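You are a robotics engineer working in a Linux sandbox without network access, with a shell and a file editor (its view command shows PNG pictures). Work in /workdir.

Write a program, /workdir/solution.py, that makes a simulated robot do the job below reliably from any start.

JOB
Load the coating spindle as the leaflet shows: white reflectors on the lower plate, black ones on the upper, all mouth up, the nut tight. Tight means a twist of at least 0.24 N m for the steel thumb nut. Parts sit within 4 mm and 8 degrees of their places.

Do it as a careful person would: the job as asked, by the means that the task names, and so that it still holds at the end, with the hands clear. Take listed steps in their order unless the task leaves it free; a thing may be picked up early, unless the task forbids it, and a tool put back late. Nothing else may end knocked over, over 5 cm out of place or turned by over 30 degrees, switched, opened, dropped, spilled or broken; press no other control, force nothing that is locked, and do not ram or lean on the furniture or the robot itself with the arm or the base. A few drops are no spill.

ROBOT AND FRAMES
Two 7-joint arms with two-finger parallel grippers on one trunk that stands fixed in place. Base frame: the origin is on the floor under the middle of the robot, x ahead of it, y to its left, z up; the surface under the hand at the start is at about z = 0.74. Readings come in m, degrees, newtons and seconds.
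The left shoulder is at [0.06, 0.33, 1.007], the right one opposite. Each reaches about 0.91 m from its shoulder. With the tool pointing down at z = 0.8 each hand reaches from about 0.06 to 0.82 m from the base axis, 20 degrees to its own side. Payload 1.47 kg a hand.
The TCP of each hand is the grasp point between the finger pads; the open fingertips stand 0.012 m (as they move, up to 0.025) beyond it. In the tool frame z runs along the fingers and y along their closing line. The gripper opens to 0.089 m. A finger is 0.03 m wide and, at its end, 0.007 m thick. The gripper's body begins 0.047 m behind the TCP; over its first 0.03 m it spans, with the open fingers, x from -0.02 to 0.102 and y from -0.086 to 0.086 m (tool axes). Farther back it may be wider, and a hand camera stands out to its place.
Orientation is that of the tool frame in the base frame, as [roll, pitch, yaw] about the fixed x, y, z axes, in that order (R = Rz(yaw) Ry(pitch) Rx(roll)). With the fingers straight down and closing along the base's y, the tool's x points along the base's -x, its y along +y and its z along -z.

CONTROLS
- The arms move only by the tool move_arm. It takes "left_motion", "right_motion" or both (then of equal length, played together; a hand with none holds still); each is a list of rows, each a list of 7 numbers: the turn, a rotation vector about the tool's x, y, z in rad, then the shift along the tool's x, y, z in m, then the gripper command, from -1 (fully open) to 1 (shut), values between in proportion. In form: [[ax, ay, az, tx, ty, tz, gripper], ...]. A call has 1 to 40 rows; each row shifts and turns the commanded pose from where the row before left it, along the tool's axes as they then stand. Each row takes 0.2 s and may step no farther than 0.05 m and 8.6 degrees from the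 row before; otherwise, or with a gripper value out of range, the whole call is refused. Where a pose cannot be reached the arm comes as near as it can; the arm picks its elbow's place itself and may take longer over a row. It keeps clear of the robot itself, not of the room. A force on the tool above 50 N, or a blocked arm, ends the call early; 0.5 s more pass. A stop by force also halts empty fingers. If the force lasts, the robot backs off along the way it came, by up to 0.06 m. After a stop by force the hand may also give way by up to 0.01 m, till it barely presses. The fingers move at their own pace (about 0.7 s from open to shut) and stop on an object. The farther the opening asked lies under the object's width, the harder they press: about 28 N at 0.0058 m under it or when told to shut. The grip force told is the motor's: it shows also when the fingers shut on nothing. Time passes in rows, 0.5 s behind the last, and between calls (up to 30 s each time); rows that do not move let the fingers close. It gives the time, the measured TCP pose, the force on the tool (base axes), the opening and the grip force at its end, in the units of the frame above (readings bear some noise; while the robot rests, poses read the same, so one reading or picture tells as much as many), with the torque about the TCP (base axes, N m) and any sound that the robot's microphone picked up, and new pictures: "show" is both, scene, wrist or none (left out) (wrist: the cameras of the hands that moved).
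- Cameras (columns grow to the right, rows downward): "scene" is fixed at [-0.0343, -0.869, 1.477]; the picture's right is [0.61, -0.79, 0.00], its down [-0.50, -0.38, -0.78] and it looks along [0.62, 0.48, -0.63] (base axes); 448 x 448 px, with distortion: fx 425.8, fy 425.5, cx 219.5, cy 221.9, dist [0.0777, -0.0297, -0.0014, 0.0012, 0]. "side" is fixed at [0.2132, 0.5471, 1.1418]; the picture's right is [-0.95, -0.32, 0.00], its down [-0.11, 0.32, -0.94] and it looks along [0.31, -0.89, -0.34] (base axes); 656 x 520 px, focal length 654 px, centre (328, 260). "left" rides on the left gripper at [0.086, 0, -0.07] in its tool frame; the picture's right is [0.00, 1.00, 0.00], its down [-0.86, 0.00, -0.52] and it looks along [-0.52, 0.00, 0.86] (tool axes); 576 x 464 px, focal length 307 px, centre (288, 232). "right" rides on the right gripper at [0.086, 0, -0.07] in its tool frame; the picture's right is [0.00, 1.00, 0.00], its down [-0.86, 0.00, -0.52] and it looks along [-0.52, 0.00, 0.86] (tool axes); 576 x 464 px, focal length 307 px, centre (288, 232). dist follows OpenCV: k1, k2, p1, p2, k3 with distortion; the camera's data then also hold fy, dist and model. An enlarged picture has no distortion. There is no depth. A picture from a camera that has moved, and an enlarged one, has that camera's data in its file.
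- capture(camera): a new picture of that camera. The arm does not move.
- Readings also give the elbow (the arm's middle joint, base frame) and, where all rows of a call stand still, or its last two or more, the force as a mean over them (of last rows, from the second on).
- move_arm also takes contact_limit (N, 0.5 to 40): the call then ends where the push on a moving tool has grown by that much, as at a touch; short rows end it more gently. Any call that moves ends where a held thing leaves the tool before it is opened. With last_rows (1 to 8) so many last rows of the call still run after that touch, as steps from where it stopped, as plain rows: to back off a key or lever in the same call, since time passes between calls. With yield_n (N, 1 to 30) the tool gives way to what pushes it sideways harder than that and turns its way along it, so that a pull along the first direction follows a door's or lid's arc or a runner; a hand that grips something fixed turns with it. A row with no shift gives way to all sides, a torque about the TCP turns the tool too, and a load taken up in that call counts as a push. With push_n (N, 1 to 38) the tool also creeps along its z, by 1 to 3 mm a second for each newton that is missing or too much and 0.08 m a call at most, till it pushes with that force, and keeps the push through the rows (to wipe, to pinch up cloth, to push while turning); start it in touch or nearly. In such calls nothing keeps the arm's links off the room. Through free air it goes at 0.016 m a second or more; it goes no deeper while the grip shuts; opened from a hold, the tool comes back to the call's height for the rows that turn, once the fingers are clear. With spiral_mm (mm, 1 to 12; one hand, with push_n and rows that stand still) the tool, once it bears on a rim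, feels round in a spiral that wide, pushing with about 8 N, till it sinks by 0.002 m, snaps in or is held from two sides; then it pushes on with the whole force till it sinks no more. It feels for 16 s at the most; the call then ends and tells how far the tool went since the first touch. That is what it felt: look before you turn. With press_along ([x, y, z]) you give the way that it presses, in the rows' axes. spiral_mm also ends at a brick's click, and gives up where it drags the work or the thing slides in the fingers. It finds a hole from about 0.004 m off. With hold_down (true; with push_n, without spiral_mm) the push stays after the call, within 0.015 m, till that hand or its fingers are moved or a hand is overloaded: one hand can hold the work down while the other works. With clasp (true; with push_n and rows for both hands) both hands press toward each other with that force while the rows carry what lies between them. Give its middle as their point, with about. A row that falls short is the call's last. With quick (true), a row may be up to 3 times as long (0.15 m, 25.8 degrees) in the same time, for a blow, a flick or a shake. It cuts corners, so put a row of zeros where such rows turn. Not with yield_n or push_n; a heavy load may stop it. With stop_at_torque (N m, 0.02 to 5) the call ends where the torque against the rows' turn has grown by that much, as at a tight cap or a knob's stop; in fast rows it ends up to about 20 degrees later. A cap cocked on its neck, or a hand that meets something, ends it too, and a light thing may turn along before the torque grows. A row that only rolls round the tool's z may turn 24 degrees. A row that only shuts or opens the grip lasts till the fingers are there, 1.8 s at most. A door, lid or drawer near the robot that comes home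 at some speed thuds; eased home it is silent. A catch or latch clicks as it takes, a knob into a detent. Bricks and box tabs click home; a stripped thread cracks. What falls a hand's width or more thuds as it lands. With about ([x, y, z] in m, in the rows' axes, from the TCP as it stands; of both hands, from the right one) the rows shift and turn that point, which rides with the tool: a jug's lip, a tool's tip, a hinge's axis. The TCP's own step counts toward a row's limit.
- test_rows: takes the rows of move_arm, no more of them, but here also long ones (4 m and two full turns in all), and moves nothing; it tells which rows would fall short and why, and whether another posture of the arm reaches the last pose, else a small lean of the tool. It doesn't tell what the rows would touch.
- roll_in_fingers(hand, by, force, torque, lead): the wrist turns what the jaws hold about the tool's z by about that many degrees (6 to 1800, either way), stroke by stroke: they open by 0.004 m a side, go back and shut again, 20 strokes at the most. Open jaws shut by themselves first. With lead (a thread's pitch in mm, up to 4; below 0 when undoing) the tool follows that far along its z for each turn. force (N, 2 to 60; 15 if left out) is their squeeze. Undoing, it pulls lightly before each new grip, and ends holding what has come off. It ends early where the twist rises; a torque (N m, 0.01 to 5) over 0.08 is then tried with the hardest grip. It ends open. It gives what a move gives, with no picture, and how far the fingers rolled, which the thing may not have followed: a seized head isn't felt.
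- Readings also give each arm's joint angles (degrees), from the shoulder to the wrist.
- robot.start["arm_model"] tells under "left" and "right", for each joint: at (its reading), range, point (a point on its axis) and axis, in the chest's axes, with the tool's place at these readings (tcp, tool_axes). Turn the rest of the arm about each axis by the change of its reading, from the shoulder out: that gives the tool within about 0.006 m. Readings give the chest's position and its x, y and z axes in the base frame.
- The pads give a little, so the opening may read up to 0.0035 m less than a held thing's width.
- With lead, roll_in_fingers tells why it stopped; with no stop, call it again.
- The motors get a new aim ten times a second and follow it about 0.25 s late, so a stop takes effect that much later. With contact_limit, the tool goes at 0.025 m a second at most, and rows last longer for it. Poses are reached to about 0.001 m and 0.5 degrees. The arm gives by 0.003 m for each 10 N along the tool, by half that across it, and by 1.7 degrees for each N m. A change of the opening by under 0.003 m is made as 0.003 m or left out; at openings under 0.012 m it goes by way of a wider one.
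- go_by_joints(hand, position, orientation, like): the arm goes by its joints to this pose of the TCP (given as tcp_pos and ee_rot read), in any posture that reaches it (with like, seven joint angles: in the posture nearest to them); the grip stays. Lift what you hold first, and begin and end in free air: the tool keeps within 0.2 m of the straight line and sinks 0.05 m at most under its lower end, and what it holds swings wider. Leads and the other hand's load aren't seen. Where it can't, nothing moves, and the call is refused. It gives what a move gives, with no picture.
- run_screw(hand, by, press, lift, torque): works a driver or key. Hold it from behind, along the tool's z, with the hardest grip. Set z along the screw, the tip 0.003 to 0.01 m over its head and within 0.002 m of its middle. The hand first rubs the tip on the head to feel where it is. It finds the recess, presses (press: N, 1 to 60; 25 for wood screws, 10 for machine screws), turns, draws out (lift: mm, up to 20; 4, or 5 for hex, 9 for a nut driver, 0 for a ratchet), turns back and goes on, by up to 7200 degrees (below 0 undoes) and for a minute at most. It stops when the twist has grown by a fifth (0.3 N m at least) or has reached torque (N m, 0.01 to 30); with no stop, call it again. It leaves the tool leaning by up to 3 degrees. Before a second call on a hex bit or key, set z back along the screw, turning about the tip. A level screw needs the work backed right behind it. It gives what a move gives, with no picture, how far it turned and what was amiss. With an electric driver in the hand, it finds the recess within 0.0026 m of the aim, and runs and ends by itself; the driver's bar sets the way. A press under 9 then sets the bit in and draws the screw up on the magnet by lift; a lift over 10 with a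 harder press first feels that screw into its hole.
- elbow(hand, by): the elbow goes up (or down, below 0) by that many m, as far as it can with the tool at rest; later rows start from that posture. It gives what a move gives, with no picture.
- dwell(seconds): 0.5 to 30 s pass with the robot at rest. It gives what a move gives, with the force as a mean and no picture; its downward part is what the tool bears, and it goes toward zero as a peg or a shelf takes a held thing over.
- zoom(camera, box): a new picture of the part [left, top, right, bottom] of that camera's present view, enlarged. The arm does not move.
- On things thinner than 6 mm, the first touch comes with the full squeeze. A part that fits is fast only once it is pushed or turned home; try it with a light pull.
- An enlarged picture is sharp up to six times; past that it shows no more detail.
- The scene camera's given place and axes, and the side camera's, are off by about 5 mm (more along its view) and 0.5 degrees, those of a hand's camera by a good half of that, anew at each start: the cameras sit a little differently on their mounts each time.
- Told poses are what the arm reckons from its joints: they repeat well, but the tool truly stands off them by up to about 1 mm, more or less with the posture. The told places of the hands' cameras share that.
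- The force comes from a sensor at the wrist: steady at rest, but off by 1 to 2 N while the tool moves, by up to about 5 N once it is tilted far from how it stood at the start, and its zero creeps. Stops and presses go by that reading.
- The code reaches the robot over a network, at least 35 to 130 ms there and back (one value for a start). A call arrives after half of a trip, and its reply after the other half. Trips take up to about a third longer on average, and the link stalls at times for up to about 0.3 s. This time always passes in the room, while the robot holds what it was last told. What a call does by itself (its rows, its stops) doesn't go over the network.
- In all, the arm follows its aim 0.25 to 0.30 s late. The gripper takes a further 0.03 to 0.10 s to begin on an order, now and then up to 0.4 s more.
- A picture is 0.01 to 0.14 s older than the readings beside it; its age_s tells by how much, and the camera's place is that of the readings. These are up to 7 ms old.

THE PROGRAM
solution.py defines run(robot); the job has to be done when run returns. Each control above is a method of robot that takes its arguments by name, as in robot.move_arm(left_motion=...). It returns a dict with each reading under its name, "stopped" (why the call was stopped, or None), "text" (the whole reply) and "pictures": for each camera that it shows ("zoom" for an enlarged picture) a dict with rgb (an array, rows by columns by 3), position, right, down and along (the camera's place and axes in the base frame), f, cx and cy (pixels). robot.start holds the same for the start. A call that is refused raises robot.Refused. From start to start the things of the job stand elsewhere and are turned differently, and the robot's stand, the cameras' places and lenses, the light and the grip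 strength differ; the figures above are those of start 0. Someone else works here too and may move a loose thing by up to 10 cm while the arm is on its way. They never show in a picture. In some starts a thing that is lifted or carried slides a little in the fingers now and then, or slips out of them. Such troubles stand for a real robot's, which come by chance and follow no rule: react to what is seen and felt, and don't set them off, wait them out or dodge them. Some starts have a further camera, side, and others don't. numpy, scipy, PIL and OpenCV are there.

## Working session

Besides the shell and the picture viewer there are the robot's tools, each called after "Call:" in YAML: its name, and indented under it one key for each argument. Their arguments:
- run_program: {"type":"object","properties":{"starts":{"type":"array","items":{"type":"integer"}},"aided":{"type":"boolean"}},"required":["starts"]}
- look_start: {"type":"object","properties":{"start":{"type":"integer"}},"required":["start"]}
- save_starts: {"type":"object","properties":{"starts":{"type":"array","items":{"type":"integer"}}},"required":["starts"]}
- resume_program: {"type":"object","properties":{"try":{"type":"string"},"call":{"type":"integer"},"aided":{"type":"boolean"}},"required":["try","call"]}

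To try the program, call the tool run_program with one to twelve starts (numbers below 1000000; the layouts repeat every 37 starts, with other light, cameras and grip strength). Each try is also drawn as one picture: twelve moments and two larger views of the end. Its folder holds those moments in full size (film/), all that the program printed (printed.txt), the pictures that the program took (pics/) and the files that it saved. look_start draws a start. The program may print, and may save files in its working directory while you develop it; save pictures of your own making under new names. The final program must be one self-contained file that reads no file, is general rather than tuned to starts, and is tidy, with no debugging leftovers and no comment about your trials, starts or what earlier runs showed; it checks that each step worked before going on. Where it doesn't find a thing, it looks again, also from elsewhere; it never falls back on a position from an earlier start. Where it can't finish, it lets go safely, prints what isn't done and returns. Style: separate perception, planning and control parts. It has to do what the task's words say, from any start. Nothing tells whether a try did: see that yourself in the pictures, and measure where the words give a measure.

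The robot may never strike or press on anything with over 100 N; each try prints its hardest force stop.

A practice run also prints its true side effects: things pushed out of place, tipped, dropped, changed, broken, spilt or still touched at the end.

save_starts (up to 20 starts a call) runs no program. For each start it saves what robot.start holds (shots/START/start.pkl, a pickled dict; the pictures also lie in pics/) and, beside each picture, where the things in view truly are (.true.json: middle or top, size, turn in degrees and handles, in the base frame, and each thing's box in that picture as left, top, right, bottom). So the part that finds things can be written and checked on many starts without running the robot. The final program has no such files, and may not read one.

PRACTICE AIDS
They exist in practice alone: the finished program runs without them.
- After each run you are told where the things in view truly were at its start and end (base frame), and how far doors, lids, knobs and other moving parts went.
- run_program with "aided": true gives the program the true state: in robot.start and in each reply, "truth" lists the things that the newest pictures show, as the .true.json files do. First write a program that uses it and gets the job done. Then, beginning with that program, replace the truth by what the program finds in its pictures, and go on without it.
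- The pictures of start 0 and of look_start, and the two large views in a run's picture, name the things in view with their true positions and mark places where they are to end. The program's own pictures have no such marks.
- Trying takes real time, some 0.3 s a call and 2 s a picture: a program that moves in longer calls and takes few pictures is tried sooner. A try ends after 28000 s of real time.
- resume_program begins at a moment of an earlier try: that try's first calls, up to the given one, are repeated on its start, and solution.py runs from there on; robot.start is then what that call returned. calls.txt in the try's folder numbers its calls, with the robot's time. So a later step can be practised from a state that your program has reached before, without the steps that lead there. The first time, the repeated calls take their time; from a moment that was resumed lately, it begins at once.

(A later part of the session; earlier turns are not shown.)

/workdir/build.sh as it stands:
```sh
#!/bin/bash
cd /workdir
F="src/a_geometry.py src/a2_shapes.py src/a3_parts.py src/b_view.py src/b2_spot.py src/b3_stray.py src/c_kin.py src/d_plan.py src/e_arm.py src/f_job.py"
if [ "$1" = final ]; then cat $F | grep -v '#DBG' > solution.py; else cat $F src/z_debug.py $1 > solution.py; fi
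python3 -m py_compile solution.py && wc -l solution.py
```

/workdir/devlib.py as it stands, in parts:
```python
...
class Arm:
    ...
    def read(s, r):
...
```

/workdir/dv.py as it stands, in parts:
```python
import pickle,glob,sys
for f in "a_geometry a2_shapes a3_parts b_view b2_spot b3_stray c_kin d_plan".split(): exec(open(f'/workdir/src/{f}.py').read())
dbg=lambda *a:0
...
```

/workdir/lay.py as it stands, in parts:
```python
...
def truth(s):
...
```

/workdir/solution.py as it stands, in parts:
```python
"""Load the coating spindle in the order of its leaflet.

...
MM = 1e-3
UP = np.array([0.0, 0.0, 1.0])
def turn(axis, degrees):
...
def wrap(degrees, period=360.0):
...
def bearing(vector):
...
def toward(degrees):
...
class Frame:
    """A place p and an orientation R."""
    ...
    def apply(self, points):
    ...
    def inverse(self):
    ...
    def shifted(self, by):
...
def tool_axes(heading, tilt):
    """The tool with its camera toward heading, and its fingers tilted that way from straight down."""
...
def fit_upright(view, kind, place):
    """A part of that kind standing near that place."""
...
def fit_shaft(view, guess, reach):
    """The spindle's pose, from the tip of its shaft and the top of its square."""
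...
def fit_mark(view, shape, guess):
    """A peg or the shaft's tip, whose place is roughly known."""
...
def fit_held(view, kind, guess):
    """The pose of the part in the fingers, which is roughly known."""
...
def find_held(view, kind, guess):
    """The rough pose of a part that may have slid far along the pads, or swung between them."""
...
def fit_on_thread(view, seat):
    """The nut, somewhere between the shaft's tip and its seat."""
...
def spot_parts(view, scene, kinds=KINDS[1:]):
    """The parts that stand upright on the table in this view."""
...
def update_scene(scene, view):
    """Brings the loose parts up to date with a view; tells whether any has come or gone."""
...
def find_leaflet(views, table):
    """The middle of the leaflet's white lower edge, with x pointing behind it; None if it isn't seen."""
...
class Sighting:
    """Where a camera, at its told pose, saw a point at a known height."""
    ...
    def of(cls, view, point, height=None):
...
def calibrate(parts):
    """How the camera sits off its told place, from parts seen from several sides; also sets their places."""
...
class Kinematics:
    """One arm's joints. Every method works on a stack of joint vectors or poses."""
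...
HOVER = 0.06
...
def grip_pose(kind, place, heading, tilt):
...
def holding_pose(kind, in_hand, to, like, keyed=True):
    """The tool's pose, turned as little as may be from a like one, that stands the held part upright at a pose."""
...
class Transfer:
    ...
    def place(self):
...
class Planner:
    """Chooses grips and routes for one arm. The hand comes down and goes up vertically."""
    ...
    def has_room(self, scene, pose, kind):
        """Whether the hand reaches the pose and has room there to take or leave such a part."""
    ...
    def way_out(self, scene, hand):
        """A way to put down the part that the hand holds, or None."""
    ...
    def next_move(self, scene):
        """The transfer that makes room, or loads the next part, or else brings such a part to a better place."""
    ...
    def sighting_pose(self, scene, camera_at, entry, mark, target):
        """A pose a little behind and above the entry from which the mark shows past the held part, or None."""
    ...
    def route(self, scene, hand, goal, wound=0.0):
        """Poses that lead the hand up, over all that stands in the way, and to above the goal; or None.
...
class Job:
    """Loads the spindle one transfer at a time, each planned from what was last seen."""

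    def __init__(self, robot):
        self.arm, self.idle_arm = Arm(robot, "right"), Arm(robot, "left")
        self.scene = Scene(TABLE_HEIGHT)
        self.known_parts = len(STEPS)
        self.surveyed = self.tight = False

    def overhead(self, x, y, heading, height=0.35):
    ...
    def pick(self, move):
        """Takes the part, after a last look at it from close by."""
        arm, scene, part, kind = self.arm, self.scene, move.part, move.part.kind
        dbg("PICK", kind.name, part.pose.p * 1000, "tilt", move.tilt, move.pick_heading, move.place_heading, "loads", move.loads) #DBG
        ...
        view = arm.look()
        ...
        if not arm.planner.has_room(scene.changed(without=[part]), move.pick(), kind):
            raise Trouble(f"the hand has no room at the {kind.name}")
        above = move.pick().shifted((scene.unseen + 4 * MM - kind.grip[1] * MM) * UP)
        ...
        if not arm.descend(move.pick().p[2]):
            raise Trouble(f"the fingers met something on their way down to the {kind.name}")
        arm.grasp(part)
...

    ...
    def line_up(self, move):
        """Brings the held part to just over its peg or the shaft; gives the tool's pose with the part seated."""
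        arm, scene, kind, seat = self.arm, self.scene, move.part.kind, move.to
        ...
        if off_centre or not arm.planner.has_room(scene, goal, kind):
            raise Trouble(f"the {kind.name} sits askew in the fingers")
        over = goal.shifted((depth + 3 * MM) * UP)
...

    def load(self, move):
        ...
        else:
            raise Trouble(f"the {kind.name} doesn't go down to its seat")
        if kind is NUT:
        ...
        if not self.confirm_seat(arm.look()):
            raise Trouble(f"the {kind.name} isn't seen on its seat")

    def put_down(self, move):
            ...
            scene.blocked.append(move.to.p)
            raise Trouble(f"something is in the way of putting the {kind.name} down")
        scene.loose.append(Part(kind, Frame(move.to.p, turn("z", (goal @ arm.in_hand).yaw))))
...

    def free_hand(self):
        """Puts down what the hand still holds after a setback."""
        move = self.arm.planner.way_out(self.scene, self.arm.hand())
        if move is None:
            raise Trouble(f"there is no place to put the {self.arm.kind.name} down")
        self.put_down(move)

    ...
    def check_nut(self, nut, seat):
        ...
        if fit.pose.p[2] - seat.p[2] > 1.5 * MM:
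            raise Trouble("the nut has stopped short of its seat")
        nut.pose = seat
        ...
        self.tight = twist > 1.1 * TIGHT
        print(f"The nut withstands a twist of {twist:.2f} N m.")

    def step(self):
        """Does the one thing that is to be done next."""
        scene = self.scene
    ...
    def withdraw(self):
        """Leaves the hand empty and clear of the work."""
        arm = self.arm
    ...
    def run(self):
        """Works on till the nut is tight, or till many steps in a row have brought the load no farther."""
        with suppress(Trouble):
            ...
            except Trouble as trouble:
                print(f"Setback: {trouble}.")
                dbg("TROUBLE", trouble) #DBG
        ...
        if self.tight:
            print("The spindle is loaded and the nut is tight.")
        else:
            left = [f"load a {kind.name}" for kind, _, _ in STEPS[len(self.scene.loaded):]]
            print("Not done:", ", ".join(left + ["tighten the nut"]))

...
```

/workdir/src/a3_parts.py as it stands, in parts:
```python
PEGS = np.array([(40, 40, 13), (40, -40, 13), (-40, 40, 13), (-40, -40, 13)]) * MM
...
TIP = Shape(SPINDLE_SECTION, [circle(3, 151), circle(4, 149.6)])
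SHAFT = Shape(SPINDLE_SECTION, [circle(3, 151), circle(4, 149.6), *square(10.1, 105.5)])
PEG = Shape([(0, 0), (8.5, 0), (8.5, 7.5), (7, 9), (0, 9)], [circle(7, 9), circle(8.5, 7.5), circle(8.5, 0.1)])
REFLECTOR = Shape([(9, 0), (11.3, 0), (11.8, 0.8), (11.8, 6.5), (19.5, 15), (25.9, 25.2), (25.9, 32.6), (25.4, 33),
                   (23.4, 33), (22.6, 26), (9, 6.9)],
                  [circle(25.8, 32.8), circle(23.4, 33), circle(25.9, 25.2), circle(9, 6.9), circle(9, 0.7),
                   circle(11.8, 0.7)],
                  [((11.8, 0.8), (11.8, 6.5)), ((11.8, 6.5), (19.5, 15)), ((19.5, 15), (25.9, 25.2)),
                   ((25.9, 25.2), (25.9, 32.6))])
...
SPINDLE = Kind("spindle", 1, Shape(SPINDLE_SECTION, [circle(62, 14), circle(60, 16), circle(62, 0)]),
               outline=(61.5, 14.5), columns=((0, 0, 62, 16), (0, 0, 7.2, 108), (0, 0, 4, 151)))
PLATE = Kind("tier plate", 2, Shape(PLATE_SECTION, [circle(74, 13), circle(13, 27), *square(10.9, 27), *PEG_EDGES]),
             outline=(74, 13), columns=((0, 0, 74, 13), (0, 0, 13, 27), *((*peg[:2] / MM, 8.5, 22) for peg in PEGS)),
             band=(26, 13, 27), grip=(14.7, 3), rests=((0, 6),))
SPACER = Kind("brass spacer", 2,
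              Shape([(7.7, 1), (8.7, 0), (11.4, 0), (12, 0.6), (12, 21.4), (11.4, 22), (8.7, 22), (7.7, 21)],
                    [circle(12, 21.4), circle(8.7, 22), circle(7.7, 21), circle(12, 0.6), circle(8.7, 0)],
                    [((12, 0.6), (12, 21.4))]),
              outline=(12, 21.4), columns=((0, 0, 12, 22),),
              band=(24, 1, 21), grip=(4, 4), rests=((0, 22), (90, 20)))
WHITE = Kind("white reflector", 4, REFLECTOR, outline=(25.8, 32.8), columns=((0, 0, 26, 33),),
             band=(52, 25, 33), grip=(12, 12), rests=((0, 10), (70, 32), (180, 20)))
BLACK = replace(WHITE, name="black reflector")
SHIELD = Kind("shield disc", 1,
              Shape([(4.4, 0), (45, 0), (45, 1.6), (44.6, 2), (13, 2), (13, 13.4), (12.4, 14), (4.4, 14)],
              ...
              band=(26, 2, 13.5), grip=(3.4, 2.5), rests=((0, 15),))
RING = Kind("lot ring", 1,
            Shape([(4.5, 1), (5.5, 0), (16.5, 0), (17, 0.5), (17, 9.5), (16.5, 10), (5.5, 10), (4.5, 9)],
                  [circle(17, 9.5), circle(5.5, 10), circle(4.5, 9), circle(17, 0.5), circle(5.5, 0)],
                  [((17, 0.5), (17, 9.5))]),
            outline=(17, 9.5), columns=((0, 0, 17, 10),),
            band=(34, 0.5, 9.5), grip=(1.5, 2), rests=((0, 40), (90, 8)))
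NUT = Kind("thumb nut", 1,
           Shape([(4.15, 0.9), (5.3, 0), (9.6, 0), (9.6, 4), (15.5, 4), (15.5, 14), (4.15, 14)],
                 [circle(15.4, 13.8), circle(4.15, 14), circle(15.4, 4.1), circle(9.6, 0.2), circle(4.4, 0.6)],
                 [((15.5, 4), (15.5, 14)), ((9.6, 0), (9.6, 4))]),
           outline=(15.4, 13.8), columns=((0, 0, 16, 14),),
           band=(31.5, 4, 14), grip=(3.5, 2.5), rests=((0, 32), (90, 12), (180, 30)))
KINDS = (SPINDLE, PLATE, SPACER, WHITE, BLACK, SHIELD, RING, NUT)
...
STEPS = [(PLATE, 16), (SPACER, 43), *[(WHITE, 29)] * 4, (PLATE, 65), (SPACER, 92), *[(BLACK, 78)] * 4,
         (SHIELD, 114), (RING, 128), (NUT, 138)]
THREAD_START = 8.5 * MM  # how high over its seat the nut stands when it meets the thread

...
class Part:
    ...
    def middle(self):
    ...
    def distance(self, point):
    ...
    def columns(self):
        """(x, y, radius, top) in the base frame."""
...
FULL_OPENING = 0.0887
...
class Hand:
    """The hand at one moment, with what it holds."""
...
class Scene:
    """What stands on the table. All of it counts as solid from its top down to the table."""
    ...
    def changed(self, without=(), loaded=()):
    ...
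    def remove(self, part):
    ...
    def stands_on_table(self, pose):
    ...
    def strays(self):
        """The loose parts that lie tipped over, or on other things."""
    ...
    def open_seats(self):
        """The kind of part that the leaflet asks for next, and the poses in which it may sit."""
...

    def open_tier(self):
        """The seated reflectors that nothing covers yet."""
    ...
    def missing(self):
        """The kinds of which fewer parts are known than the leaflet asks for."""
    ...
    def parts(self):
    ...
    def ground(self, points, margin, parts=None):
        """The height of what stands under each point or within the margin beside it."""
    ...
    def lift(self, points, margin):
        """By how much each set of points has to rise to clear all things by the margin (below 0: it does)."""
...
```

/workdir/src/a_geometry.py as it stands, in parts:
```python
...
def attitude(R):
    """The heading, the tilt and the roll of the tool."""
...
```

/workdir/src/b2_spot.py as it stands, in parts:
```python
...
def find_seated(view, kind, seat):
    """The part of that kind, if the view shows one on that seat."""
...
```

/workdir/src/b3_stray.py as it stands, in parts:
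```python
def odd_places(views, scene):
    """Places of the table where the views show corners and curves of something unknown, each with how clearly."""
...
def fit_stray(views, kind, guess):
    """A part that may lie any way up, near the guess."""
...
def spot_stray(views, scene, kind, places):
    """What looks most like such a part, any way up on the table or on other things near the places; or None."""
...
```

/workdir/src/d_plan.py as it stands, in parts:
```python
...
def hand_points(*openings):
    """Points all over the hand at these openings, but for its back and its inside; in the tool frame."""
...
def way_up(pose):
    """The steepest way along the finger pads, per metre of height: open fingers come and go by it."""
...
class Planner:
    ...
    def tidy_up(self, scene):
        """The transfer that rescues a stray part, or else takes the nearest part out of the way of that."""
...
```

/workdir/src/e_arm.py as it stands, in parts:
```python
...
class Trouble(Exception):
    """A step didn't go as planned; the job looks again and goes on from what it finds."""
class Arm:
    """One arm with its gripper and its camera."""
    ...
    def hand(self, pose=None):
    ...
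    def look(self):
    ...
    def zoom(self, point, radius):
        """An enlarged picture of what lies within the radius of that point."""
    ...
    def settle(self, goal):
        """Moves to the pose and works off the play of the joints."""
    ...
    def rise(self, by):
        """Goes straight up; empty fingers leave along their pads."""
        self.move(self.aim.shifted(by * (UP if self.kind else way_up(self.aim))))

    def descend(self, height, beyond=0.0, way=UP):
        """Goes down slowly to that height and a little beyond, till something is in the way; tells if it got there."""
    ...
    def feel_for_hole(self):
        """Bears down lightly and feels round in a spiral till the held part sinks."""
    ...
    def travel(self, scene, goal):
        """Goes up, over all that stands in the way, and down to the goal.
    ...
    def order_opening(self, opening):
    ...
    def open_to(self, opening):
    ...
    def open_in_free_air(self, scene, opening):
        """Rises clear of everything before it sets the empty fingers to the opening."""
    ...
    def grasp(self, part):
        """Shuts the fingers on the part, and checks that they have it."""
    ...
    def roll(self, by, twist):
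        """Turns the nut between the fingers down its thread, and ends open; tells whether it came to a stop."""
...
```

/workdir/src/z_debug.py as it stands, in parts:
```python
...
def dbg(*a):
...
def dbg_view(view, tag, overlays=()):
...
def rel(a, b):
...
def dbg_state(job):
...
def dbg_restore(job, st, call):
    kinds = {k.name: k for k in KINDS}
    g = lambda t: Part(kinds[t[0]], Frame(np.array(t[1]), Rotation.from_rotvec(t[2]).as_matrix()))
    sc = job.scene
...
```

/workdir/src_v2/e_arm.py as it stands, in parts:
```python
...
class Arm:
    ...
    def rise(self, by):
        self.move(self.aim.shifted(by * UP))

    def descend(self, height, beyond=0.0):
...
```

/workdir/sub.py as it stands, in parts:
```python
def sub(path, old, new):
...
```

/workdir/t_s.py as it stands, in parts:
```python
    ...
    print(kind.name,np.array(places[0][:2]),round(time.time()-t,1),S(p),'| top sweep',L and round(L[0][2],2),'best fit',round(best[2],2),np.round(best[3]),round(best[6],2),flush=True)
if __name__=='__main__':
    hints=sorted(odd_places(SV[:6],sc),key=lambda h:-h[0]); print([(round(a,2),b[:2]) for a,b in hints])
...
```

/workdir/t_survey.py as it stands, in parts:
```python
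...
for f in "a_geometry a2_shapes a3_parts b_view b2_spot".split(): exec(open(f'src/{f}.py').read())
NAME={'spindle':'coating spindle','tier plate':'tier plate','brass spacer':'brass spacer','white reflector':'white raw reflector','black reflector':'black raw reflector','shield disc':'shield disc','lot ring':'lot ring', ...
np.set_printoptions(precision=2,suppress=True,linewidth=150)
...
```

```bash
cd /workdir; python3 - <<'E'
from sub import *
sub('src/e_arm.py','''        """Goes straight up; empty fingers leave along their pads."""
        self.move(self.aim.shifted(by * (UP if self.kind else way_up(self.aim))))
''','''        self.move(self.aim.shifted(by * UP))
''')
sub('src/z_debug.py','Rotation.from_rotvec(t[2]).as_matrix()))','Rotation.from_rotvec(t[2]).as_matrix()), sure=True)')
E
cat > src/e2_lookout.py <<'E'


# Where the camera is held to look the table over (x, y, heading), and where when that isn't enough.
SURVEY = [(0.47, -0.62, -130), (0.72, -0.62, -25), (0.74, -0.33, 0), (0.70, -0.04, 25), (0.47, -0.04, 110),
          (0.50, -0.33, 80)]
SECOND_LOOK = [(0.58, -0.48, -60), (0.58, -0.2, 0), (0.36, -0.33, -100), (0.45, -0.85, -60), (0.66, -0.78, -40),
               (0.80, -0.48, -10), (0.80, -0.18, 10), (0.62, 0.16, 40), (0.40, 0.20, 70)]
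# Where it is held to see one place from several sides: how far beyond the place, and how far beside it.
CLOSE_LOOK = [(0.04, 0.13), (0.04, -0.13), (-0.13, 0), (-0.08, 0.15), (-0.08, -0.15), (0, 0), (-0.2, 0)]


class Lookout:
    """Carries the hand's camera about, and keeps the scene up to date with what it sees."""

    def __init__(self, arm, scene):
        self.arm, self.scene = arm, scene

    def visits(self, stands):
        """Holds the camera, looking straight down, over each of the stands that the arm gets to."""
        arm, scene = self.arm, self.scene
        for x, y, heading in stands:
            R = tool_axes(heading, 30)
            pose = Frame(np.array([x, y, scene.table + 0.35]) - R @ arm.mount.p, R)
            if scene.lift(pose.apply(hand_points(FULL_OPENING)), 0.015) < 0:
                with suppress(Trouble):
                    arm.open_in_free_air(scene, FULL_OPENING)
                    arm.travel(scene, pose)
                    yield

    def views_from(self, stands):
        for _ in self.visits(stands):
            view = self.arm.look()
            dbg_view(view, "survey") #DBG
            yield view

    def views_round(self, place):
        radial = bearing(place - self.arm.kinematics.shoulder)
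        stands = [place + beyond * toward(radial) + beside * toward(radial + 90) for beyond, beside in CLOSE_LOOK]
        for _ in self.visits((x, y, radial) for x, y, _ in stands):
            view = self.arm.zoom(place, 0.12)
            dbg_view(view, "close") #DBG
            yield view

    def survey(self):
        """Finds the leaflet, the spindle and the loose parts."""
        scene, views = self.scene, []
        for stands in (SURVEY, SECOND_LOOK):
            views += self.views_from(stands)
            scene.leaflet = find_leaflet(views, scene.table)
            spindles = [part for view in views for part in spot_parts(view, scene, [SPINDLE])]
            if scene.leaflet and spindles:
                break
        if not spindles:
            raise Trouble("the spindle wasn't found")
        scene.spindle, scene.unseen = max(spindles, key=lambda part: part.score), REFLECTOR.height
        for view in views:
            update_scene(scene, view)
        dbg("survey", [sum(p.kind is k for p in scene.loose) for k in KINDS], "leaflet", scene.leaflet and scene.leaflet.p * 1000, [round(p.score, 2) for p in spindles]) #DBG
        self.measure_spindle()
        for part in scene.loose:
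            part.sure = True

    def measure_spindle(self):
        """Sights the shaft from all sides: this gives its place and its turn, and the camera's true mount."""
        arm, scene = self.arm, self.scene
        spindle, yaws = scene.spindle, []
        radial = bearing(spindle.pose.p - arm.kinematics.shoulder)
        for swing, tilt in ((100, 0), (10, 0), (-80, 0), (-20, 35), (55, 15), (-120, 15), (30, 30)):
            arm.mount_error = calibrate([spindle] + scene.loose)
            dbg("   mount", arm.mount_error[:3] * 1000, np.degrees(arm.mount_error[3:]), "spindle", spindle.pose.p * 1000) #DBG
            if len(yaws) == 4:
                spindle.pose = Frame(spindle.pose.p, turn("z", yaws[0] + np.median(wrap(np.array(yaws) - yaws[0], 90))))
                return
            tip = spindle.pose.p + SHAFT.height * UP
            arm.travel(scene, Frame(tip + 0.045 * UP - 0.02 * toward(radial + swing), tool_axes(radial + swing, tilt)))
            view = arm.look()
            dbg_view(view, "round") #DBG
            update_scene(scene, view)
            view = arm.zoom(tip - 0.02 * UP, 0.035)
            fit = fit_shaft(view, spindle.pose, (4 if yaws else 10) * MM)
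            dbg_view(view, "shaft", [(SHAFT, fit.pose, (0, 0, 255))]) #DBG
            dbg("shaft", rel(fit.pose, spindle.pose), fit.score, "yaw", fit.pose.yaw) #DBG
            if fit.score > 0.4:
                spindle.sightings.append(Sighting.of(view, fit.pose.p + SHAFT.height * UP, tip[2]))
                yaws.append(fit.pose.yaw)
        raise Trouble("the spindle's shaft can't be made out")

    def look_over(self, stands):
        """Views from the stands, nearest first; they end early once parts that were missing have all turned up."""
        scene, views, searching = self.scene, [], bool(self.scene.missing())
        for view in self.views_from(sorted(stands, key=lambda stand: np.linalg.norm(stand[:2] - self.arm.pose.p[:2]))):
            update_scene(scene, view)
            views.append(view)
            if searching and not scene.missing():
                break
        return views

    def search(self):
        """Looks for the missing parts, which may lie any way up on the table or on the load; tells if all are found."""
        scene, views = self.scene, []
        dbg("SEARCH", [kind.name for kind in scene.missing()]) #DBG
        scene.unseen = SHAFT.height
        for stands, least in ((SURVEY, 0.42), (SECOND_LOOK, 0.36)):
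            views += self.look_over(stands) if scene.missing() else []
            hints = [(clearness, [place]) for clearness, place in odd_places(views, scene)]
            hints.append((0.3, scene.spindle.pose.apply(PEGS + 0.05 * UP)))
            dbg("   hints", [(round(float(a), 2), (b[0][:2] * 1000).round()) for a, b in sorted(hints, key=lambda hint: -hint[0])]) #DBG
            for _, places in sorted(hints, key=lambda hint: -hint[0])[:6]:
                if scene.missing():
                    self.identify(list(islice(self.views_round(np.mean(places, 0)), 3)), places, scene.missing(), least)
        scene.unseen = REFLECTOR.height
        return not scene.missing()

    def identify(self, views, places, kinds, least):
        """Notes the part of one of these kinds that the views show near the places; tells if there is one."""
        scene = self.scene
        found = [spot_stray(views, scene, kind, places) for kind in kinds if len(views) > 1]
        part = max(filter(None, found), key=lambda each: each.score, default=None)
        dbg("   identify", np.array(places[0]) * 1000, part and (part.kind.name, part.middle * 1000, round(part.pose.lean), round(bearing(part.pose.R[:, 2])), round(part.score, 2))) #DBG
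        if part is None or part.score < least:
            return False
        dbg_view(views[0], "found", [(part.kind.round_shape, part.pose, (0, 0, 255))]) #DBG
        if scene.stands_on_table(part.pose):
            part.pose = fit_upright(views[0], part.kind, np.r_[part.pose.p[:2], scene.table]).pose
        seat = scene.seat_under(part)
        if seat:
            scene.loaded.append(Part(part.kind, seat))
        else:
            scene.loose.append(part)
        return True

    def make_sure(self, part):
        """Looks at a part from three sides to tell how it lies."""
        views = list(islice(self.views_round(part.middle), 3))
        self.scene.remove(part)
        if not self.identify(views, [part.middle], [part.kind], 0.36) and self.scene.stands_on_table(part.pose):
            part.sure = True
            self.scene.loose.append(part)

    def inspect_tier(self):
        """Checks that the reflectors still sit on their pegs before they are covered."""
        doubtful = self.scene.open_tier()
        for view in islice(self.views_round(np.mean([part.middle for part in doubtful], 0)), 4):
            doubtful = [part for part in doubtful if not find_seated(view, part.kind, part.pose)]
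            if not doubtful:
                return
        for part in doubtful:
            self.scene.remove(part)
        raise Trouble(f"a {doubtful[0].kind.name} isn't seen on its peg any more")

    def last_look(self, part):
        """Checks from close by that the part is still there; gives how far off its known place it stands."""
        scene, view, known = self.scene, self.arm.look(), part.pose
        if part in scene.strays():
            fit = fit_stray([view], part.kind, known)
            off = np.linalg.norm(fit.pose.apply(part.kind.shape.middle) - part.middle)
            there, pose, part.sure = fit.score > 0.22 and off < 5 * MM, known, False
        else:
            fit = fit_upright(view, part.kind, known.p)
            there, pose = fit.score > 0.33, fit.pose
        dbg_view(view, "pick " + part.kind.name, [(part.kind.shape, fit.pose, (0, 0, 255))]) #DBG
        dbg("   seen", rel(fit.pose, known), fit.score) #DBG
        if not there:
            scene.remove(part)
        update_scene(scene, view)
        if part not in scene.parts():
            raise Trouble(f"the {part.kind.name} isn't where it was")
        part.pose = pose
        return pose.p - known.p

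    def measure_hold(self):
        """Measures how the part sits in the fingers, which it may have slid in."""
        arm, kind = self.arm, self.arm.kind

        def close_fit(pose):
            view = arm.zoom(pose.apply(0.7 * kind.shape.height * UP), 1.25 * kind.shape.radius + 2 * MM)
            fit = fit_held(view, kind, pose)
            dbg_view(view, "held " + kind.name, [(kind.shape, fit.pose, (0, 0, 255))]) #DBG
            dbg("   held", rel(arm.pose.inverse() @ fit.pose, arm.in_hand), "world", rel(fit.pose, arm.hand().held.pose), fit.score, fit.seen) #DBG
            return fit

        expected = arm.hand().held.pose
        fit = close_fit(expected)
        if fit.score < 0.5 or np.linalg.norm(fit.pose.p - expected.p) > 3 * MM:
            slid = close_fit(find_held(arm.look(), kind, expected))
            fit = slid if slid.score > fit.score + 0.05 else fit
        if fit.score < 0.33:
            raise Trouble(f"the {kind.name} can't be made out in the fingers")
        arm.in_hand = arm.pose.inverse() @ fit.pose

    def measure_nut(self, nut, seat):
        """Measures how high over its seat the nut stands on the thread."""
        view = self.arm.zoom(nut.pose.p + NUT.shape.height * UP, 0.028)
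        fit = fit_on_thread(view, seat)
        dbg_view(view, "nut", [(NUT.shape, fit.pose, (0, 0, 255))]) #DBG
        dbg("   nut", rel(fit.pose, seat)[:3], fit.score) #DBG
        if fit.score < 0.33:
            self.scene.remove(nut)
            raise Trouble("the nut isn't on the thread")
        gap = max(fit.pose.p[2] - seat.p[2], 0)
        nut.pose = seat.shifted(gap * UP)
        return gap
E
cat > src/f_job.py <<'E'


TABLE_HEIGHT = 0.74
TIGHT = 0.24
PATIENCE = 24  # so many steps in a row may leave the load as it was


class Job:
    """Loads the spindle one transfer at a time, each planned from what was last seen."""

    def __init__(self, robot):
        self.arm, self.idle_arm = Arm(robot, "right"), Arm(robot, "left")
        self.scene = Scene(TABLE_HEIGHT)
        self.lookout = Lookout(self.arm, self.scene)
        self.patience, self.vain_searches = PATIENCE, 0
        self.surveyed = self.inspected = self.tight = False

    def park_idle_arm(self):
        self.idle_arm.rise(0.05)
        self.idle_arm.move(Frame(np.array([0.35, 0.5, 1.15]), self.idle_arm.pose.R), step=0.045)

    def pick(self, move):
        """Takes the part, after a last look at it from close by."""
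        arm, scene, part, kind, way = self.arm, self.scene, move.part, move.part.kind, way_up(move.pick)
        dbg("PICK", kind.name, part.pose.p * 1000, "lean", part.pose.lean, np.array(attitude(move.pick.R)), np.array(attitude(move.place.R)), "loads", bool(move.seat), move.cost) #DBG
        scene.failed_grips.append(move.pick)
        arm.open_in_free_air(scene, kind.opening)
        arm.travel(scene, move.pick.shifted(HOVER * way))
        grip = move.pick.shifted(self.lookout.last_look(part))
        if not arm.planner.has_room(scene.changed(without=[part]), grip, kind):
            raise Trouble(f"the hand has no room at the {kind.name}")
        (arm.settle if kind is NUT else arm.move)(grip.shifted((scene.unseen + 3 * MM) * way))
        try:
            if not arm.descend(grip.p[2], way=way):
                raise Trouble(f"the fingers met something on their way down to the {kind.name}")
            arm.grasp(part)
        except Trouble:
            part.sure = False
            arm.move(grip.shifted(HOVER * way))
            raise
        scene.failed_grips.pop()
        scene.remove(part)

    def line_up(self, move):
        """Brings the held part to just over its peg or the shaft; gives the tool's pose with the part seated."""
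        arm, scene, kind, seat = self.arm, self.scene, move.part.kind, move.seat
        mark, target = (PEG, seat) if kind.shape is REFLECTOR else (TIP, scene.spindle.pose)
        depth = target.p[2] + mark.height - seat.p[2]
        entry = holding_pose(kind, arm.in_hand, seat, move.place).shifted(depth * UP)
        stand = arm.planner.sighting_pose(scene, arm.camera, entry, mark, target)
        dbg("   stand", rel(stand, entry)[:3] if stand else None) #DBG
        arm.travel(scene, stand or entry.shifted(0.02 * UP))
        self.lookout.measure_hold()
        if stand:
            view = arm.zoom(target.p + mark.height * UP, 0.014)
            fit = fit_mark(view, mark, target)
            dbg_view(view, "mark", [(mark, fit.pose, (0, 0, 255))]) #DBG
            dbg("   mark", rel(fit.pose, target), fit.score, fit.seen) #DBG
            if fit.score > 0.45 and fit.seen > 24:
                seat = seat.shifted((fit.pose.p - target.p) * [1, 1, 0])
        goal = holding_pose(kind, arm.in_hand, seat, arm.pose)
        off_centre = kind is NUT and (np.hypot(*arm.in_hand.p[:2]) > 2 * MM or arm.in_hand.lean < 178)
        if off_centre or not arm.planner.has_room(scene, goal, kind):
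            raise Trouble(f"the {kind.name} sits askew in the fingers")
        over = goal.shifted((depth + 3 * MM) * UP)
        arm.move(Frame(np.r_[over.p[:2], max(arm.pose.p[2], over.p[2] + 8 * MM)], over.R), step=0.02)
        arm.settle(over)
        return goal

    def load(self, move):
        """Slides the held part onto its seat, lets go, and checks that it sits there; the nut is started instead."""
        arm, kind = self.arm, move.part.kind
        for attempt in range(3):
            height = self.line_up(move).p[2] + (THREAD_START if kind is NUT else 0)
            if arm.descend(height, beyond=2 * MM):
                break
            if attempt:
                arm.feel_for_hole()
                if arm.descend(height, beyond=2 * MM):
                    break
        else:
            raise Trouble(f"the {kind.name} doesn't go down to its seat")
        if kind is NUT:
            self.scene.loaded.append(Part(NUT, move.seat.shifted(THREAD_START * UP)))
            arm.roll(720, 1.5 * TIGHT)
            return
        arm.open_to(kind.opening)
        arm.rise(HOVER)
        seated = find_seated(arm.look(), kind, move.seat)
        if not seated:
            raise Trouble(f"the {kind.name} isn't seen on its seat")
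        self.scene.loaded.append(seated)

    def put_down(self, move):
        """Lowers the held part to the table and lets go."""
        arm, scene, kind = self.arm, self.scene, move.part.kind
        pose = move.place @ arm.in_hand
        arm.travel(scene, move.place.shifted((scene.unseen + 4 * MM) * UP))
        arm.descend(move.place.p[2], beyond=1.5 * MM)
        if arm.pose.p[2] > move.place.p[2] + 12 * MM:
            scene.blocked.append(pose.p)
            raise Trouble(f"something is in the way of putting the {kind.name} down")
        if scene.stands_on_table(pose):
            pose = Frame(np.r_[pose.p[:2], scene.table], turn("z", pose.yaw))
        scene.loose.append(Part(kind, pose, sure=move.part.sure))
        arm.open_to(kind.opening)

    def carry(self, move):
        """Makes the transfer; where the planner has found none, looks the table over afresh."""
        self.inspected = False
        if move is None:
            self.patience -= 5
            self.lookout.look_over(SURVEY)
            for part in self.scene.strays():
                part.sure = False
            raise Trouble("the part that is needed can't be taken")
        self.pick(move)
        (self.load if move.seat else self.put_down)(move)

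    def free_hand(self):
        """Puts down what the hand still holds after a setback."""
        move = self.arm.planner.way_out(self.scene, self.arm.hand())
        if move is None:
            raise Trouble(f"there is no place to put the {self.arm.kind.name} down")
        self.put_down(move)

    def straddle_nut(self):
        """Sets the open fingers round the nut on the thread; gives how high over its seat it stands."""
        arm, scene, nut = self.arm, self.scene, self.scene.loaded[-1]
        _, (seat,) = scene.changed(without=[nut]).open_seats()
        if nut.distance(arm.pose.p) > 5 * MM:
            arm.open_in_free_air(scene, NUT.opening)
            arm.travel(scene, grip_pose(NUT, nut.pose.p, bearing(seat.p - arm.kinematics.shoulder), 0).shifted(0.02 * UP))
        gap = self.lookout.measure_nut(nut, seat)
        arm.settle(grip_pose(NUT, nut.pose.p, attitude(arm.pose.R)[0], 0))
        return gap

    def tighten(self):
        """Runs the nut farther down its thread; once it is seated, measures the twist that it withstands."""
        arm = self.arm
        self.straddle_nut()
        if not arm.roll(1800, 1.5 * TIGHT):
            return
        if self.straddle_nut() > 1.5 * MM:
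            raise Trouble("the nut has stopped short of its seat")
        arm.grasp(self.scene.loaded[-1])
        try:
            twist = arm.twist(1.3 * TIGHT)
        finally:
            arm.open_to(NUT.opening)
        self.tight = twist > 1.1 * TIGHT
        print(f"The nut withstands a twist of {twist:.2f} N m.")

    def step(self):
        """Does the one thing that is to be done next."""
        scene, planner = self.scene, self.arm.planner
        dbg_state(self) #DBG
        if not self.surveyed:
            self.lookout.survey()
            self.surveyed = True
        elif self.arm.kind:
            self.free_hand()
        elif len(scene.loaded) == len(STEPS):
            self.tighten()
        elif unsure := [part for part in scene.loose if not part.sure]:
            self.lookout.make_sure(unsure[0])
        elif scene.missing() and self.vain_searches < 3:
            self.vain_searches = 0 if self.lookout.search() else self.vain_searches + 1
        elif scene.strays():
            self.carry(planner.tidy_up(scene))
        elif len(scene.open_tier()) == len(PEGS) and not self.inspected:
            self.lookout.inspect_tier()
            self.inspected = True
        else:
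            self.carry(planner.next_move(scene))

    def withdraw(self):
        """Leaves the hand empty and clear of the work."""
        arm = self.arm
        if arm.kind:
            with suppress(Trouble):
                self.free_hand()
        if arm.kind:
            opening = arm.kind.opening
            with suppress(Trouble):
                arm.descend(self.scene.table)
            arm.order_opening(opening)
        with suppress(Trouble):
            arm.rise(HOVER)
        with suppress(Trouble):
            arm.travel(self.scene, Frame(np.array([0.42, -0.45, self.scene.table + 0.3]), tool_axes(0, 0)))

    def run(self):
        """Works on till the nut is tight, or till many steps in a row have brought the load no farther."""
        with suppress(Trouble):
            self.park_idle_arm()
        most_loaded = 0
        while not self.tight and self.patience > 0:
            self.patience -= 1
            try:
                self.step()
            except Trouble as trouble:
                print(f"Setback: {trouble}.")
                dbg("TROUBLE", trouble) #DBG
            if len(self.scene.loaded) > most_loaded:
                most_loaded, self.patience = len(self.scene.loaded), PATIENCE
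        self.withdraw()
        if self.tight:
            print("The spindle is loaded and the nut is tight.")
        else:
            left = [f"load a {kind.name}" for kind, _ in STEPS[len(self.scene.loaded):]]
            print("Not done:", ", ".join(left + ["tighten the nut"]))


def run(robot):
    Job(robot).run()
E
python3 - <<'E'
from sub import *
sub('src/a3_parts.py','''    def open_tier(self):''','''    def seat_under(self, part):
        """The open seat on which the part sits, or on whose thread; None if there is none."""
        kind, seats = self.open_seats()
        highest = 2.5 * MM + (THREAD_START if kind is NUT else 0)
        for seat in seats if part.kind is kind and part.pose.lean < 5 else ():
            if part.distance(seat.p) < 3 * MM and -3 * MM < part.pose.p[2] - seat.p[2] < highest:
                return seat
        return None

    def open_tier(self):''')
sub('src/a3_parts.py','THREAD_START = ','THREAD_PITCH = 1.25  # in millimetres\nTHREAD_START = ')
sub('build.sh','src/e_arm.py','src/e_arm.py src/e2_lookout.py')
E
./build.sh; python3 -m pyflakes solution.py 2>&1 | head; cat > t_plan.py <<'E'
import pickle,sys,time,lay
for f in "a_geometry a2_shapes a3_parts b_view b2_spot b3_stray c_kin d_plan".split(): exec(open(f'/workdir/src/{f}.py').read())
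np.set_printoptions(precision=2,suppress=True,linewidth=170)
NAME={'spindle':'coating spindle','tier plate':'tier plate','brass spacer':'brass spacer','white reflector':'white raw reflector','black reflector':'black raw reflector','shield disc':'shield disc','lot ring':'lot ring','thumb nut':'steel thumb nut'}
KIND={NAME[k.name]:k for k in KINDS}
def setup(s):
    T=lay.truth(s); st=pickle.load(open(f'shots/{s}/start.pkl','rb'))
    sc=Scene(0.74); sc.unseen=0.033
    P=[Part(KIND[t['name']],Frame(np.r_[t['centre'][:2],0.74],turn('z',t['yaw']))) for t in T if t['name'] in KIND]
    sp=[p for p in P if p.kind is SPINDLE]
    if not sp:
        best=max([(min(p.distance(np.array([x,y,0]))-p.kind.shape.radius for p in P),x,y) for x in (0.61,0.66) for y in (-0.34,-0.39,-0.44)])
        sp=[Part(SPINDLE,Frame(np.array([best[1],best[2],0.74])))]; P+=sp
    sc.spindle=sp[0]; sc.loose=[p for p in P if p.kind is not SPINDLE]; sc.leaflet=Frame(sp[0].pose.p+[0.187,0,0])
    return sc,Planner(Kinematics(st,'right'))
if __name__=='__main__':
  for s in map(int,sys.argv[1:]):
    sc,pl=setup(s); t0=time.time()
    cur=Frame(np.array([0.5,-0.33,1.0]),tool_axes(0,30)); out=[]
    for i in range(25):
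        if len(sc.loaded)==15: break
        m=pl.next_move(sc)
        if not m: out.append('FAIL '+sc.open_seats()[0].name); break
        k=m.part.kind
        a='' if pl.route(sc,Hand(cur,k.opening),m.pick.shifted(HOVER*UP)) else '!'
        sc=sc.changed(without=[m.part]); cur=m.place
        b='' if pl.has_room(sc,m.place,k) and pl.has_room(sc,m.pick,k) else '?'
        if m.seat: sc=sc.changed(loaded=[Part(k,m.seat)])
        else: q=m.place@m.pick.inverse()@m.part.pose; sc.loose=sc.loose+[Part(k,q)]
        out.append(f"{'' if m.seat else 'R:'}{k.name.split()[0][:3]}{a}{attitude(m.pick.R)[1]:.0f}{b}({m.cost:.0f})")
    print(s,len(sc.parts()),f'{time.time()-t0:.0f}s',' '.join(out),flush=True)
  print(len(hand_points(NUT.width,NUT.opening)),len(hand_points(NUT.width)))
E
python3 t_plan.py 1 6 > p1.txt & python3 t_plan.py 7 12; wait; cat p1.txt
```

```text
2055 solution.py
python3.13: No module named pyflakes
7 16 24s tie35(9) bra35(9) whi-0(2) whi-0(2) whi-0(2) whi-0(2) tie15(6) bra-0(6) bla-0(2) bla-0(2) bla-0(2) bla15(2) shi-0(6) lot15(6) R:thu44(4) thu-0(6)
12 16 26s tie35(9) bra44(9) whi-0(2) whi-0(2) whi-0(2) whi-0(2) tie25(7) bra-0(6) bla-0(2) bla-0(2) bla-0(2) bla-0(2) shi-0(6) lot-0(6) R:thu44(5) thu-0(6)
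2012 1716
1 16 29s R:bla15(1) tie35(9) bra35(9) whi-0(2) whi-0(2) whi-0(2) whi60(12) tie15(6) bra-0(6) bla-0(2) bla-0(2) bla-0(2) bla-0(2) shi-0(6) lot15(7) R:thu15(0) thu-0(6)
6 16 23s tie35(9) bra35(9) whi-0(2) whi15(2) whi-0(2) whi44(5) tie15(6) bra-0(6) bla-0(2) bla-0(2) bla-0(2) bla15(2) shi-0(6) lot-0(6) thu-0(6)
2012 1716
```

```bash
cd /workdir; cat > t_res.py <<'E'
from t_plan import *
rng=np.random.default_rng(int(sys.argv[1]))
def lying(kind,xy,lean,az,z=0.74):
    R=turn('yz',(lean,az)); p=Frame(np.zeros(3),R); m=p.apply(kind.shape.middle)
    return Part(kind,Frame(np.r_[xy-m[:2],z+kind.shape.depth(lean)],R),sure=True)
CASES=[(WHITE,70),(BLACK,70),(BLACK,70),(WHITE,180),(SPACER,90),(NUT,90),(NUT,180),(RING,90)]
for n in range(int(sys.argv[2])):
    s=int(rng.integers(37)); sc,pl=setup(s); kind,lean=CASES[n%len(CASES)]
    while True:
        k,seats=sc.open_seats(); c=[p for p in sc.loose if p.kind is k]
        if not c: break
        part=c[0]; sc.remove(part)
        if k is kind and (kind.count==1 or len(c)==1 or rng.random()<0.4): break
        sc.loaded.append(Part(k,seats[0]))
    for _ in range(1000):
        a=rng.random(); xy=(a*part.pose.p+(1-a)*sc.spindle.pose.p)[:2]+rng.normal(0,0.04,2)
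        st=lying(kind,xy,lean,rng.uniform(-180,180))
        if sc.ground(st.middle[None],st.columns()[0,2]*0.85)[0]==0: break
    sc.loose.append(st); out=[]; t0=time.time()
    for i in range(7):
        if not sc.strays(): break
        m=pl.tidy_up(sc)
        if not m: out.append('FAIL'); break
        sc.remove(m.part); q=m.place@m.pick.inverse()@m.part.pose; k=m.part.kind; L=q.lean
        if k.reversible: L=min(L,180-L)
        rest=min(k.rests,key=lambda r:abs(r[0]-L))[0]
        sc.loose.append(lying(k,q.apply(k.shape.middle)[:2],rest,bearing(q.R[:,2])))
        a,b=attitude(m.pick.R),attitude(m.place.R)
        out.append(f"{'' if k is kind and m.part.pose.lean>5 else 'N:'}t{a[1]:.0f}r{a[2]:.0f}>{b[1]:.0f} L{L:.0f} d{(q.p[2]-k.shape.depth(q.lean)-.74)*1000:.0f}({m.cost:.0f})")
    print(s,kind.name,lean,st.middle[:2],round(bearing(st.pose.R[:,2])),f'{time.time()-t0:.0f}s',' | '.join(out),flush=True)
E
python3 t_res.py 1 24 > p1.txt & python3 t_res.py 2 24; wait; cat p1.txt
```

```text
30 white reflector 70 [ 0.42 -0.25] 82 1s t-30r0>40 L0 d0(1)
9 black reflector 70 [ 0.51 -0.47] -39 5s N:t-0r0>-0 L0 d0(0) | N:t-0r0>-0 L0 d0(0) | FAIL
1 black reflector 70 [ 0.57 -0.47] -141 0s t-25r-0>45 L0 d-0(1)
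6 white reflector 180 [ 0.73 -0.47] 34 1s t-0r0>-0 L180 d0(24) | t-0r0>-0 L180 d0(24) | t-0r0>-0 L180 d0(24) | t-0r0>-0 L180 d0(24) | t-0r0>-0 L180 d0(24) | t-0r0>-0 L180 d0(24) | t-0r0>-0 L180 d0(24)
17 brass spacer 90 [ 0.78 -0.37] -102 1s N:t-0r0>-0 L0 d0(1) | FAIL
31 thumb nut 90 [ 0.68 -0.37] -16 1s FAIL
9 thumb nut 180 [ 0.68 -0.05] 33 1s t-35r0>50 L95 d7(18) | t-15r0>60 L15 d2(4)
33 lot ring 90 [ 0.43 -0.26] -118 1s t-20r0>40 L30 d1(5)
18 white reflector 70 [ 0.74 -0.15] 157 0s t-45r0>25 L0 d-0(1)
6 black reflector 70 [ 0.52 -0.54] 68 0s t-10r-10>60 L0 d0(2)
36 black reflector 70 [ 0.63 -0.44] -140 1s t-40r0>30 L0 d0(1)
20 white reflector 180 [ 0.54 -0.39] -162 1s t-0r0>-0 L180 d0(24) | t-0r0>-0 L180 d0(24) | t-0r0>-0 L180 d0(24) | t-0r0>-0 L180 d0(24) | t-0r0>-0 L180 d0(24) | t-0r0>-0 L180 d0(24) | t-0r0>-0 L180 d0(24)
27 brass spacer 90 [ 0.51 -0.54] 41 1s N:t-0r0>-0 L0 d-0(2) | t-10r0>60 L20 d-0(8)
14 thumb nut 90 [ 0.78 -0.24] 17 1s t5r0>5 L90 d0(12) | t-15r0>60 L15 d2(4)
21 thumb nut 180 [ 0.82 -0.28] 18 1s t-30r0>50 L100 d7(20) | t-5r0>-5 L90 d0(10) | t60r0>-15 L15 d1(1)
29 lot ring 90 [ 0.56 -0.3 ] -12 0s t60r0>-5 L25 d0(2)
19 white reflector 70 [ 0.45 -0.01] 51 0s t-35r0>35 L0 d-0(2)
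30 black reflector 70 [ 0.58 -0.58] 32 0s t-35r0>35 L0 d0(2)
19 black reflector 70 [ 0.74 -0.36] 64 0s t-19r-10>50 L0 d0(1)
23 white reflector 180 [ 0.43 -0.24] -156 1s t-0r0>-0 L180 d0(24) | t-0r0>-0 L180 d0(24) | t-0r0>-0 L180 d0(24) | t-0r0>-0 L180 d0(24) | t-0r0>-0 L180 d0(24) | t-0r0>-0 L180 d0(24) | t-0r0>-0 L180 d0(24)
31 brass spacer 90 [ 0.7  -0.41] -78 0s FAIL
30 thumb nut 90 [ 0.71 -0.22] -11 0s t-5r0>60 L25 d1(6)
18 thumb nut 180 [ 0.65 -0.25] 108 1s t-5r0>-0 L175 d-0(24) | t-35r0>50 L95 d7(18) | t-5r0>-5 L90 d0(10) | t60r0>-15 L15 d1(1)
13 lot ring 90 [ 0.53 -0.17] -56 0s t-20r11>45 L25 d0(3)
17 white reflector 70 [0.66 0.06] 118 1s t-24r-10>45 L0 d-0(1)
18 black reflector 70 [ 0.59 -0.48] 104 1s t-15r-10>55 L0 d-0(1)
4 black reflector 70 [ 0.55 -0.51] -122 0s t-40r-0>30 L0 d0(1)
11 white reflector 180 [ 0.53 -0.27] 150 1s t-0r0>-0 L180 d0(24) | t-0r0>-0 L180 d0(24) | t-0r0>-0 L180 d0(24) | t-0r0>-0 L180 d0(24) | t-0r0>-0 L180 d0(24) | t-0r0>-0 L180 d0(24) | t-0r0>-0 L180 d0(24)
15 brass spacer 90 [ 0.58 -0.54] 3 1s N:t-0r0>-0 L0 d0(0) | FAIL
1 thumb nut 90 [ 0.71 -0.21] 115 1s t-15r0>60 L15 d2(4)
2 thumb nut 180 [ 0.68 -0.03] -111 1s t-35r0>50 L95 d7(18) | t-15r0>60 L15 d2(4)
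25 lot ring 90 [ 0.64 -0.15] 52 1s t-20r0>40 L30 d1(5)
9 white reflector 70 [ 0.46 -0.31] 151 0s t-35r0>35 L0 d-0(2)
26 black reflector 70 [ 0.62 -0.59] 119 1s t-5r0>-5 L70 d0(10) | t45r0>-25 L0 d-0(1)
11 black reflector 70 [ 0.56 -0.53] -28 4s N:t15r0>15 L0 d-0(1) | N:t-0r0>-0 L0 d0(2) | FAIL
2 white reflector 180 [ 0.5  -0.28] 55 1s t-0r0>-0 L180 d0(24) | t-0r0>-0 L180 d0(24) | t-0r0>-0 L180 d0(24) | t-0r0>-0 L180 d0(24) | t-0r0>-0 L180 d0(24) | t-0r0>-0 L180 d0(24) | t-0r0>-0 L180 d0(24)
5 brass spacer 90 [ 0.5  -0.27] 16 0s t54r-17>-30 L5 d0(1)
15 thumb nut 90 [ 0.51 -0.34] -88 0s t-0r10>60 L30 d7(11)
11 thumb nut 180 [ 0.65 -0.34] -134 1s t-35r0>50 L95 d7(18) | t-5r0>-5 L90 d0(10) | t49r-15>-15 L25 d0(2)
2 lot ring 90 [ 0.54 -0.2 ] -16 0s t-0r0>60 L30 d1(5)
8 white reflector 70 [ 0.64 -0.26] -107 0s t-5r-0>60 L5 d0(3)
21 black reflector 70 [ 0.63 -0.52] 170 0s t-22r-20>45 L0 d-0(1)
32 black reflector 70 [ 0.5  -0.53] -152 0s t-40r0>30 L0 d0(1)
28 white reflector 180 [ 0.5  -0.38] 167 1s t-0r0>-0 L180 d0(24) | t-0r0>-0 L180 d0(24) | t-0r0>-0 L180 d0(24) | t-0r0>-0 L180 d0(24) | t-0r0>-0 L180 d0(24) | t-0r0>-0 L180 d0(24) | t-0r0>-0 L180 d0(24)
18 brass spacer 90 [ 0.47 -0.37] -97 0s t-15r0>60 L15 d-0(5)
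14 thumb nut 90 [ 0.79 -0.23] -38 0s t-0r10>60 L30 d1(7)
25 thumb nut 180 [ 0.72 -0.27] -50 1s FAIL
34 lot ring 90 [ 0.72 -0.16] 1 0s t60r0>-5 L25 d0(2)
```

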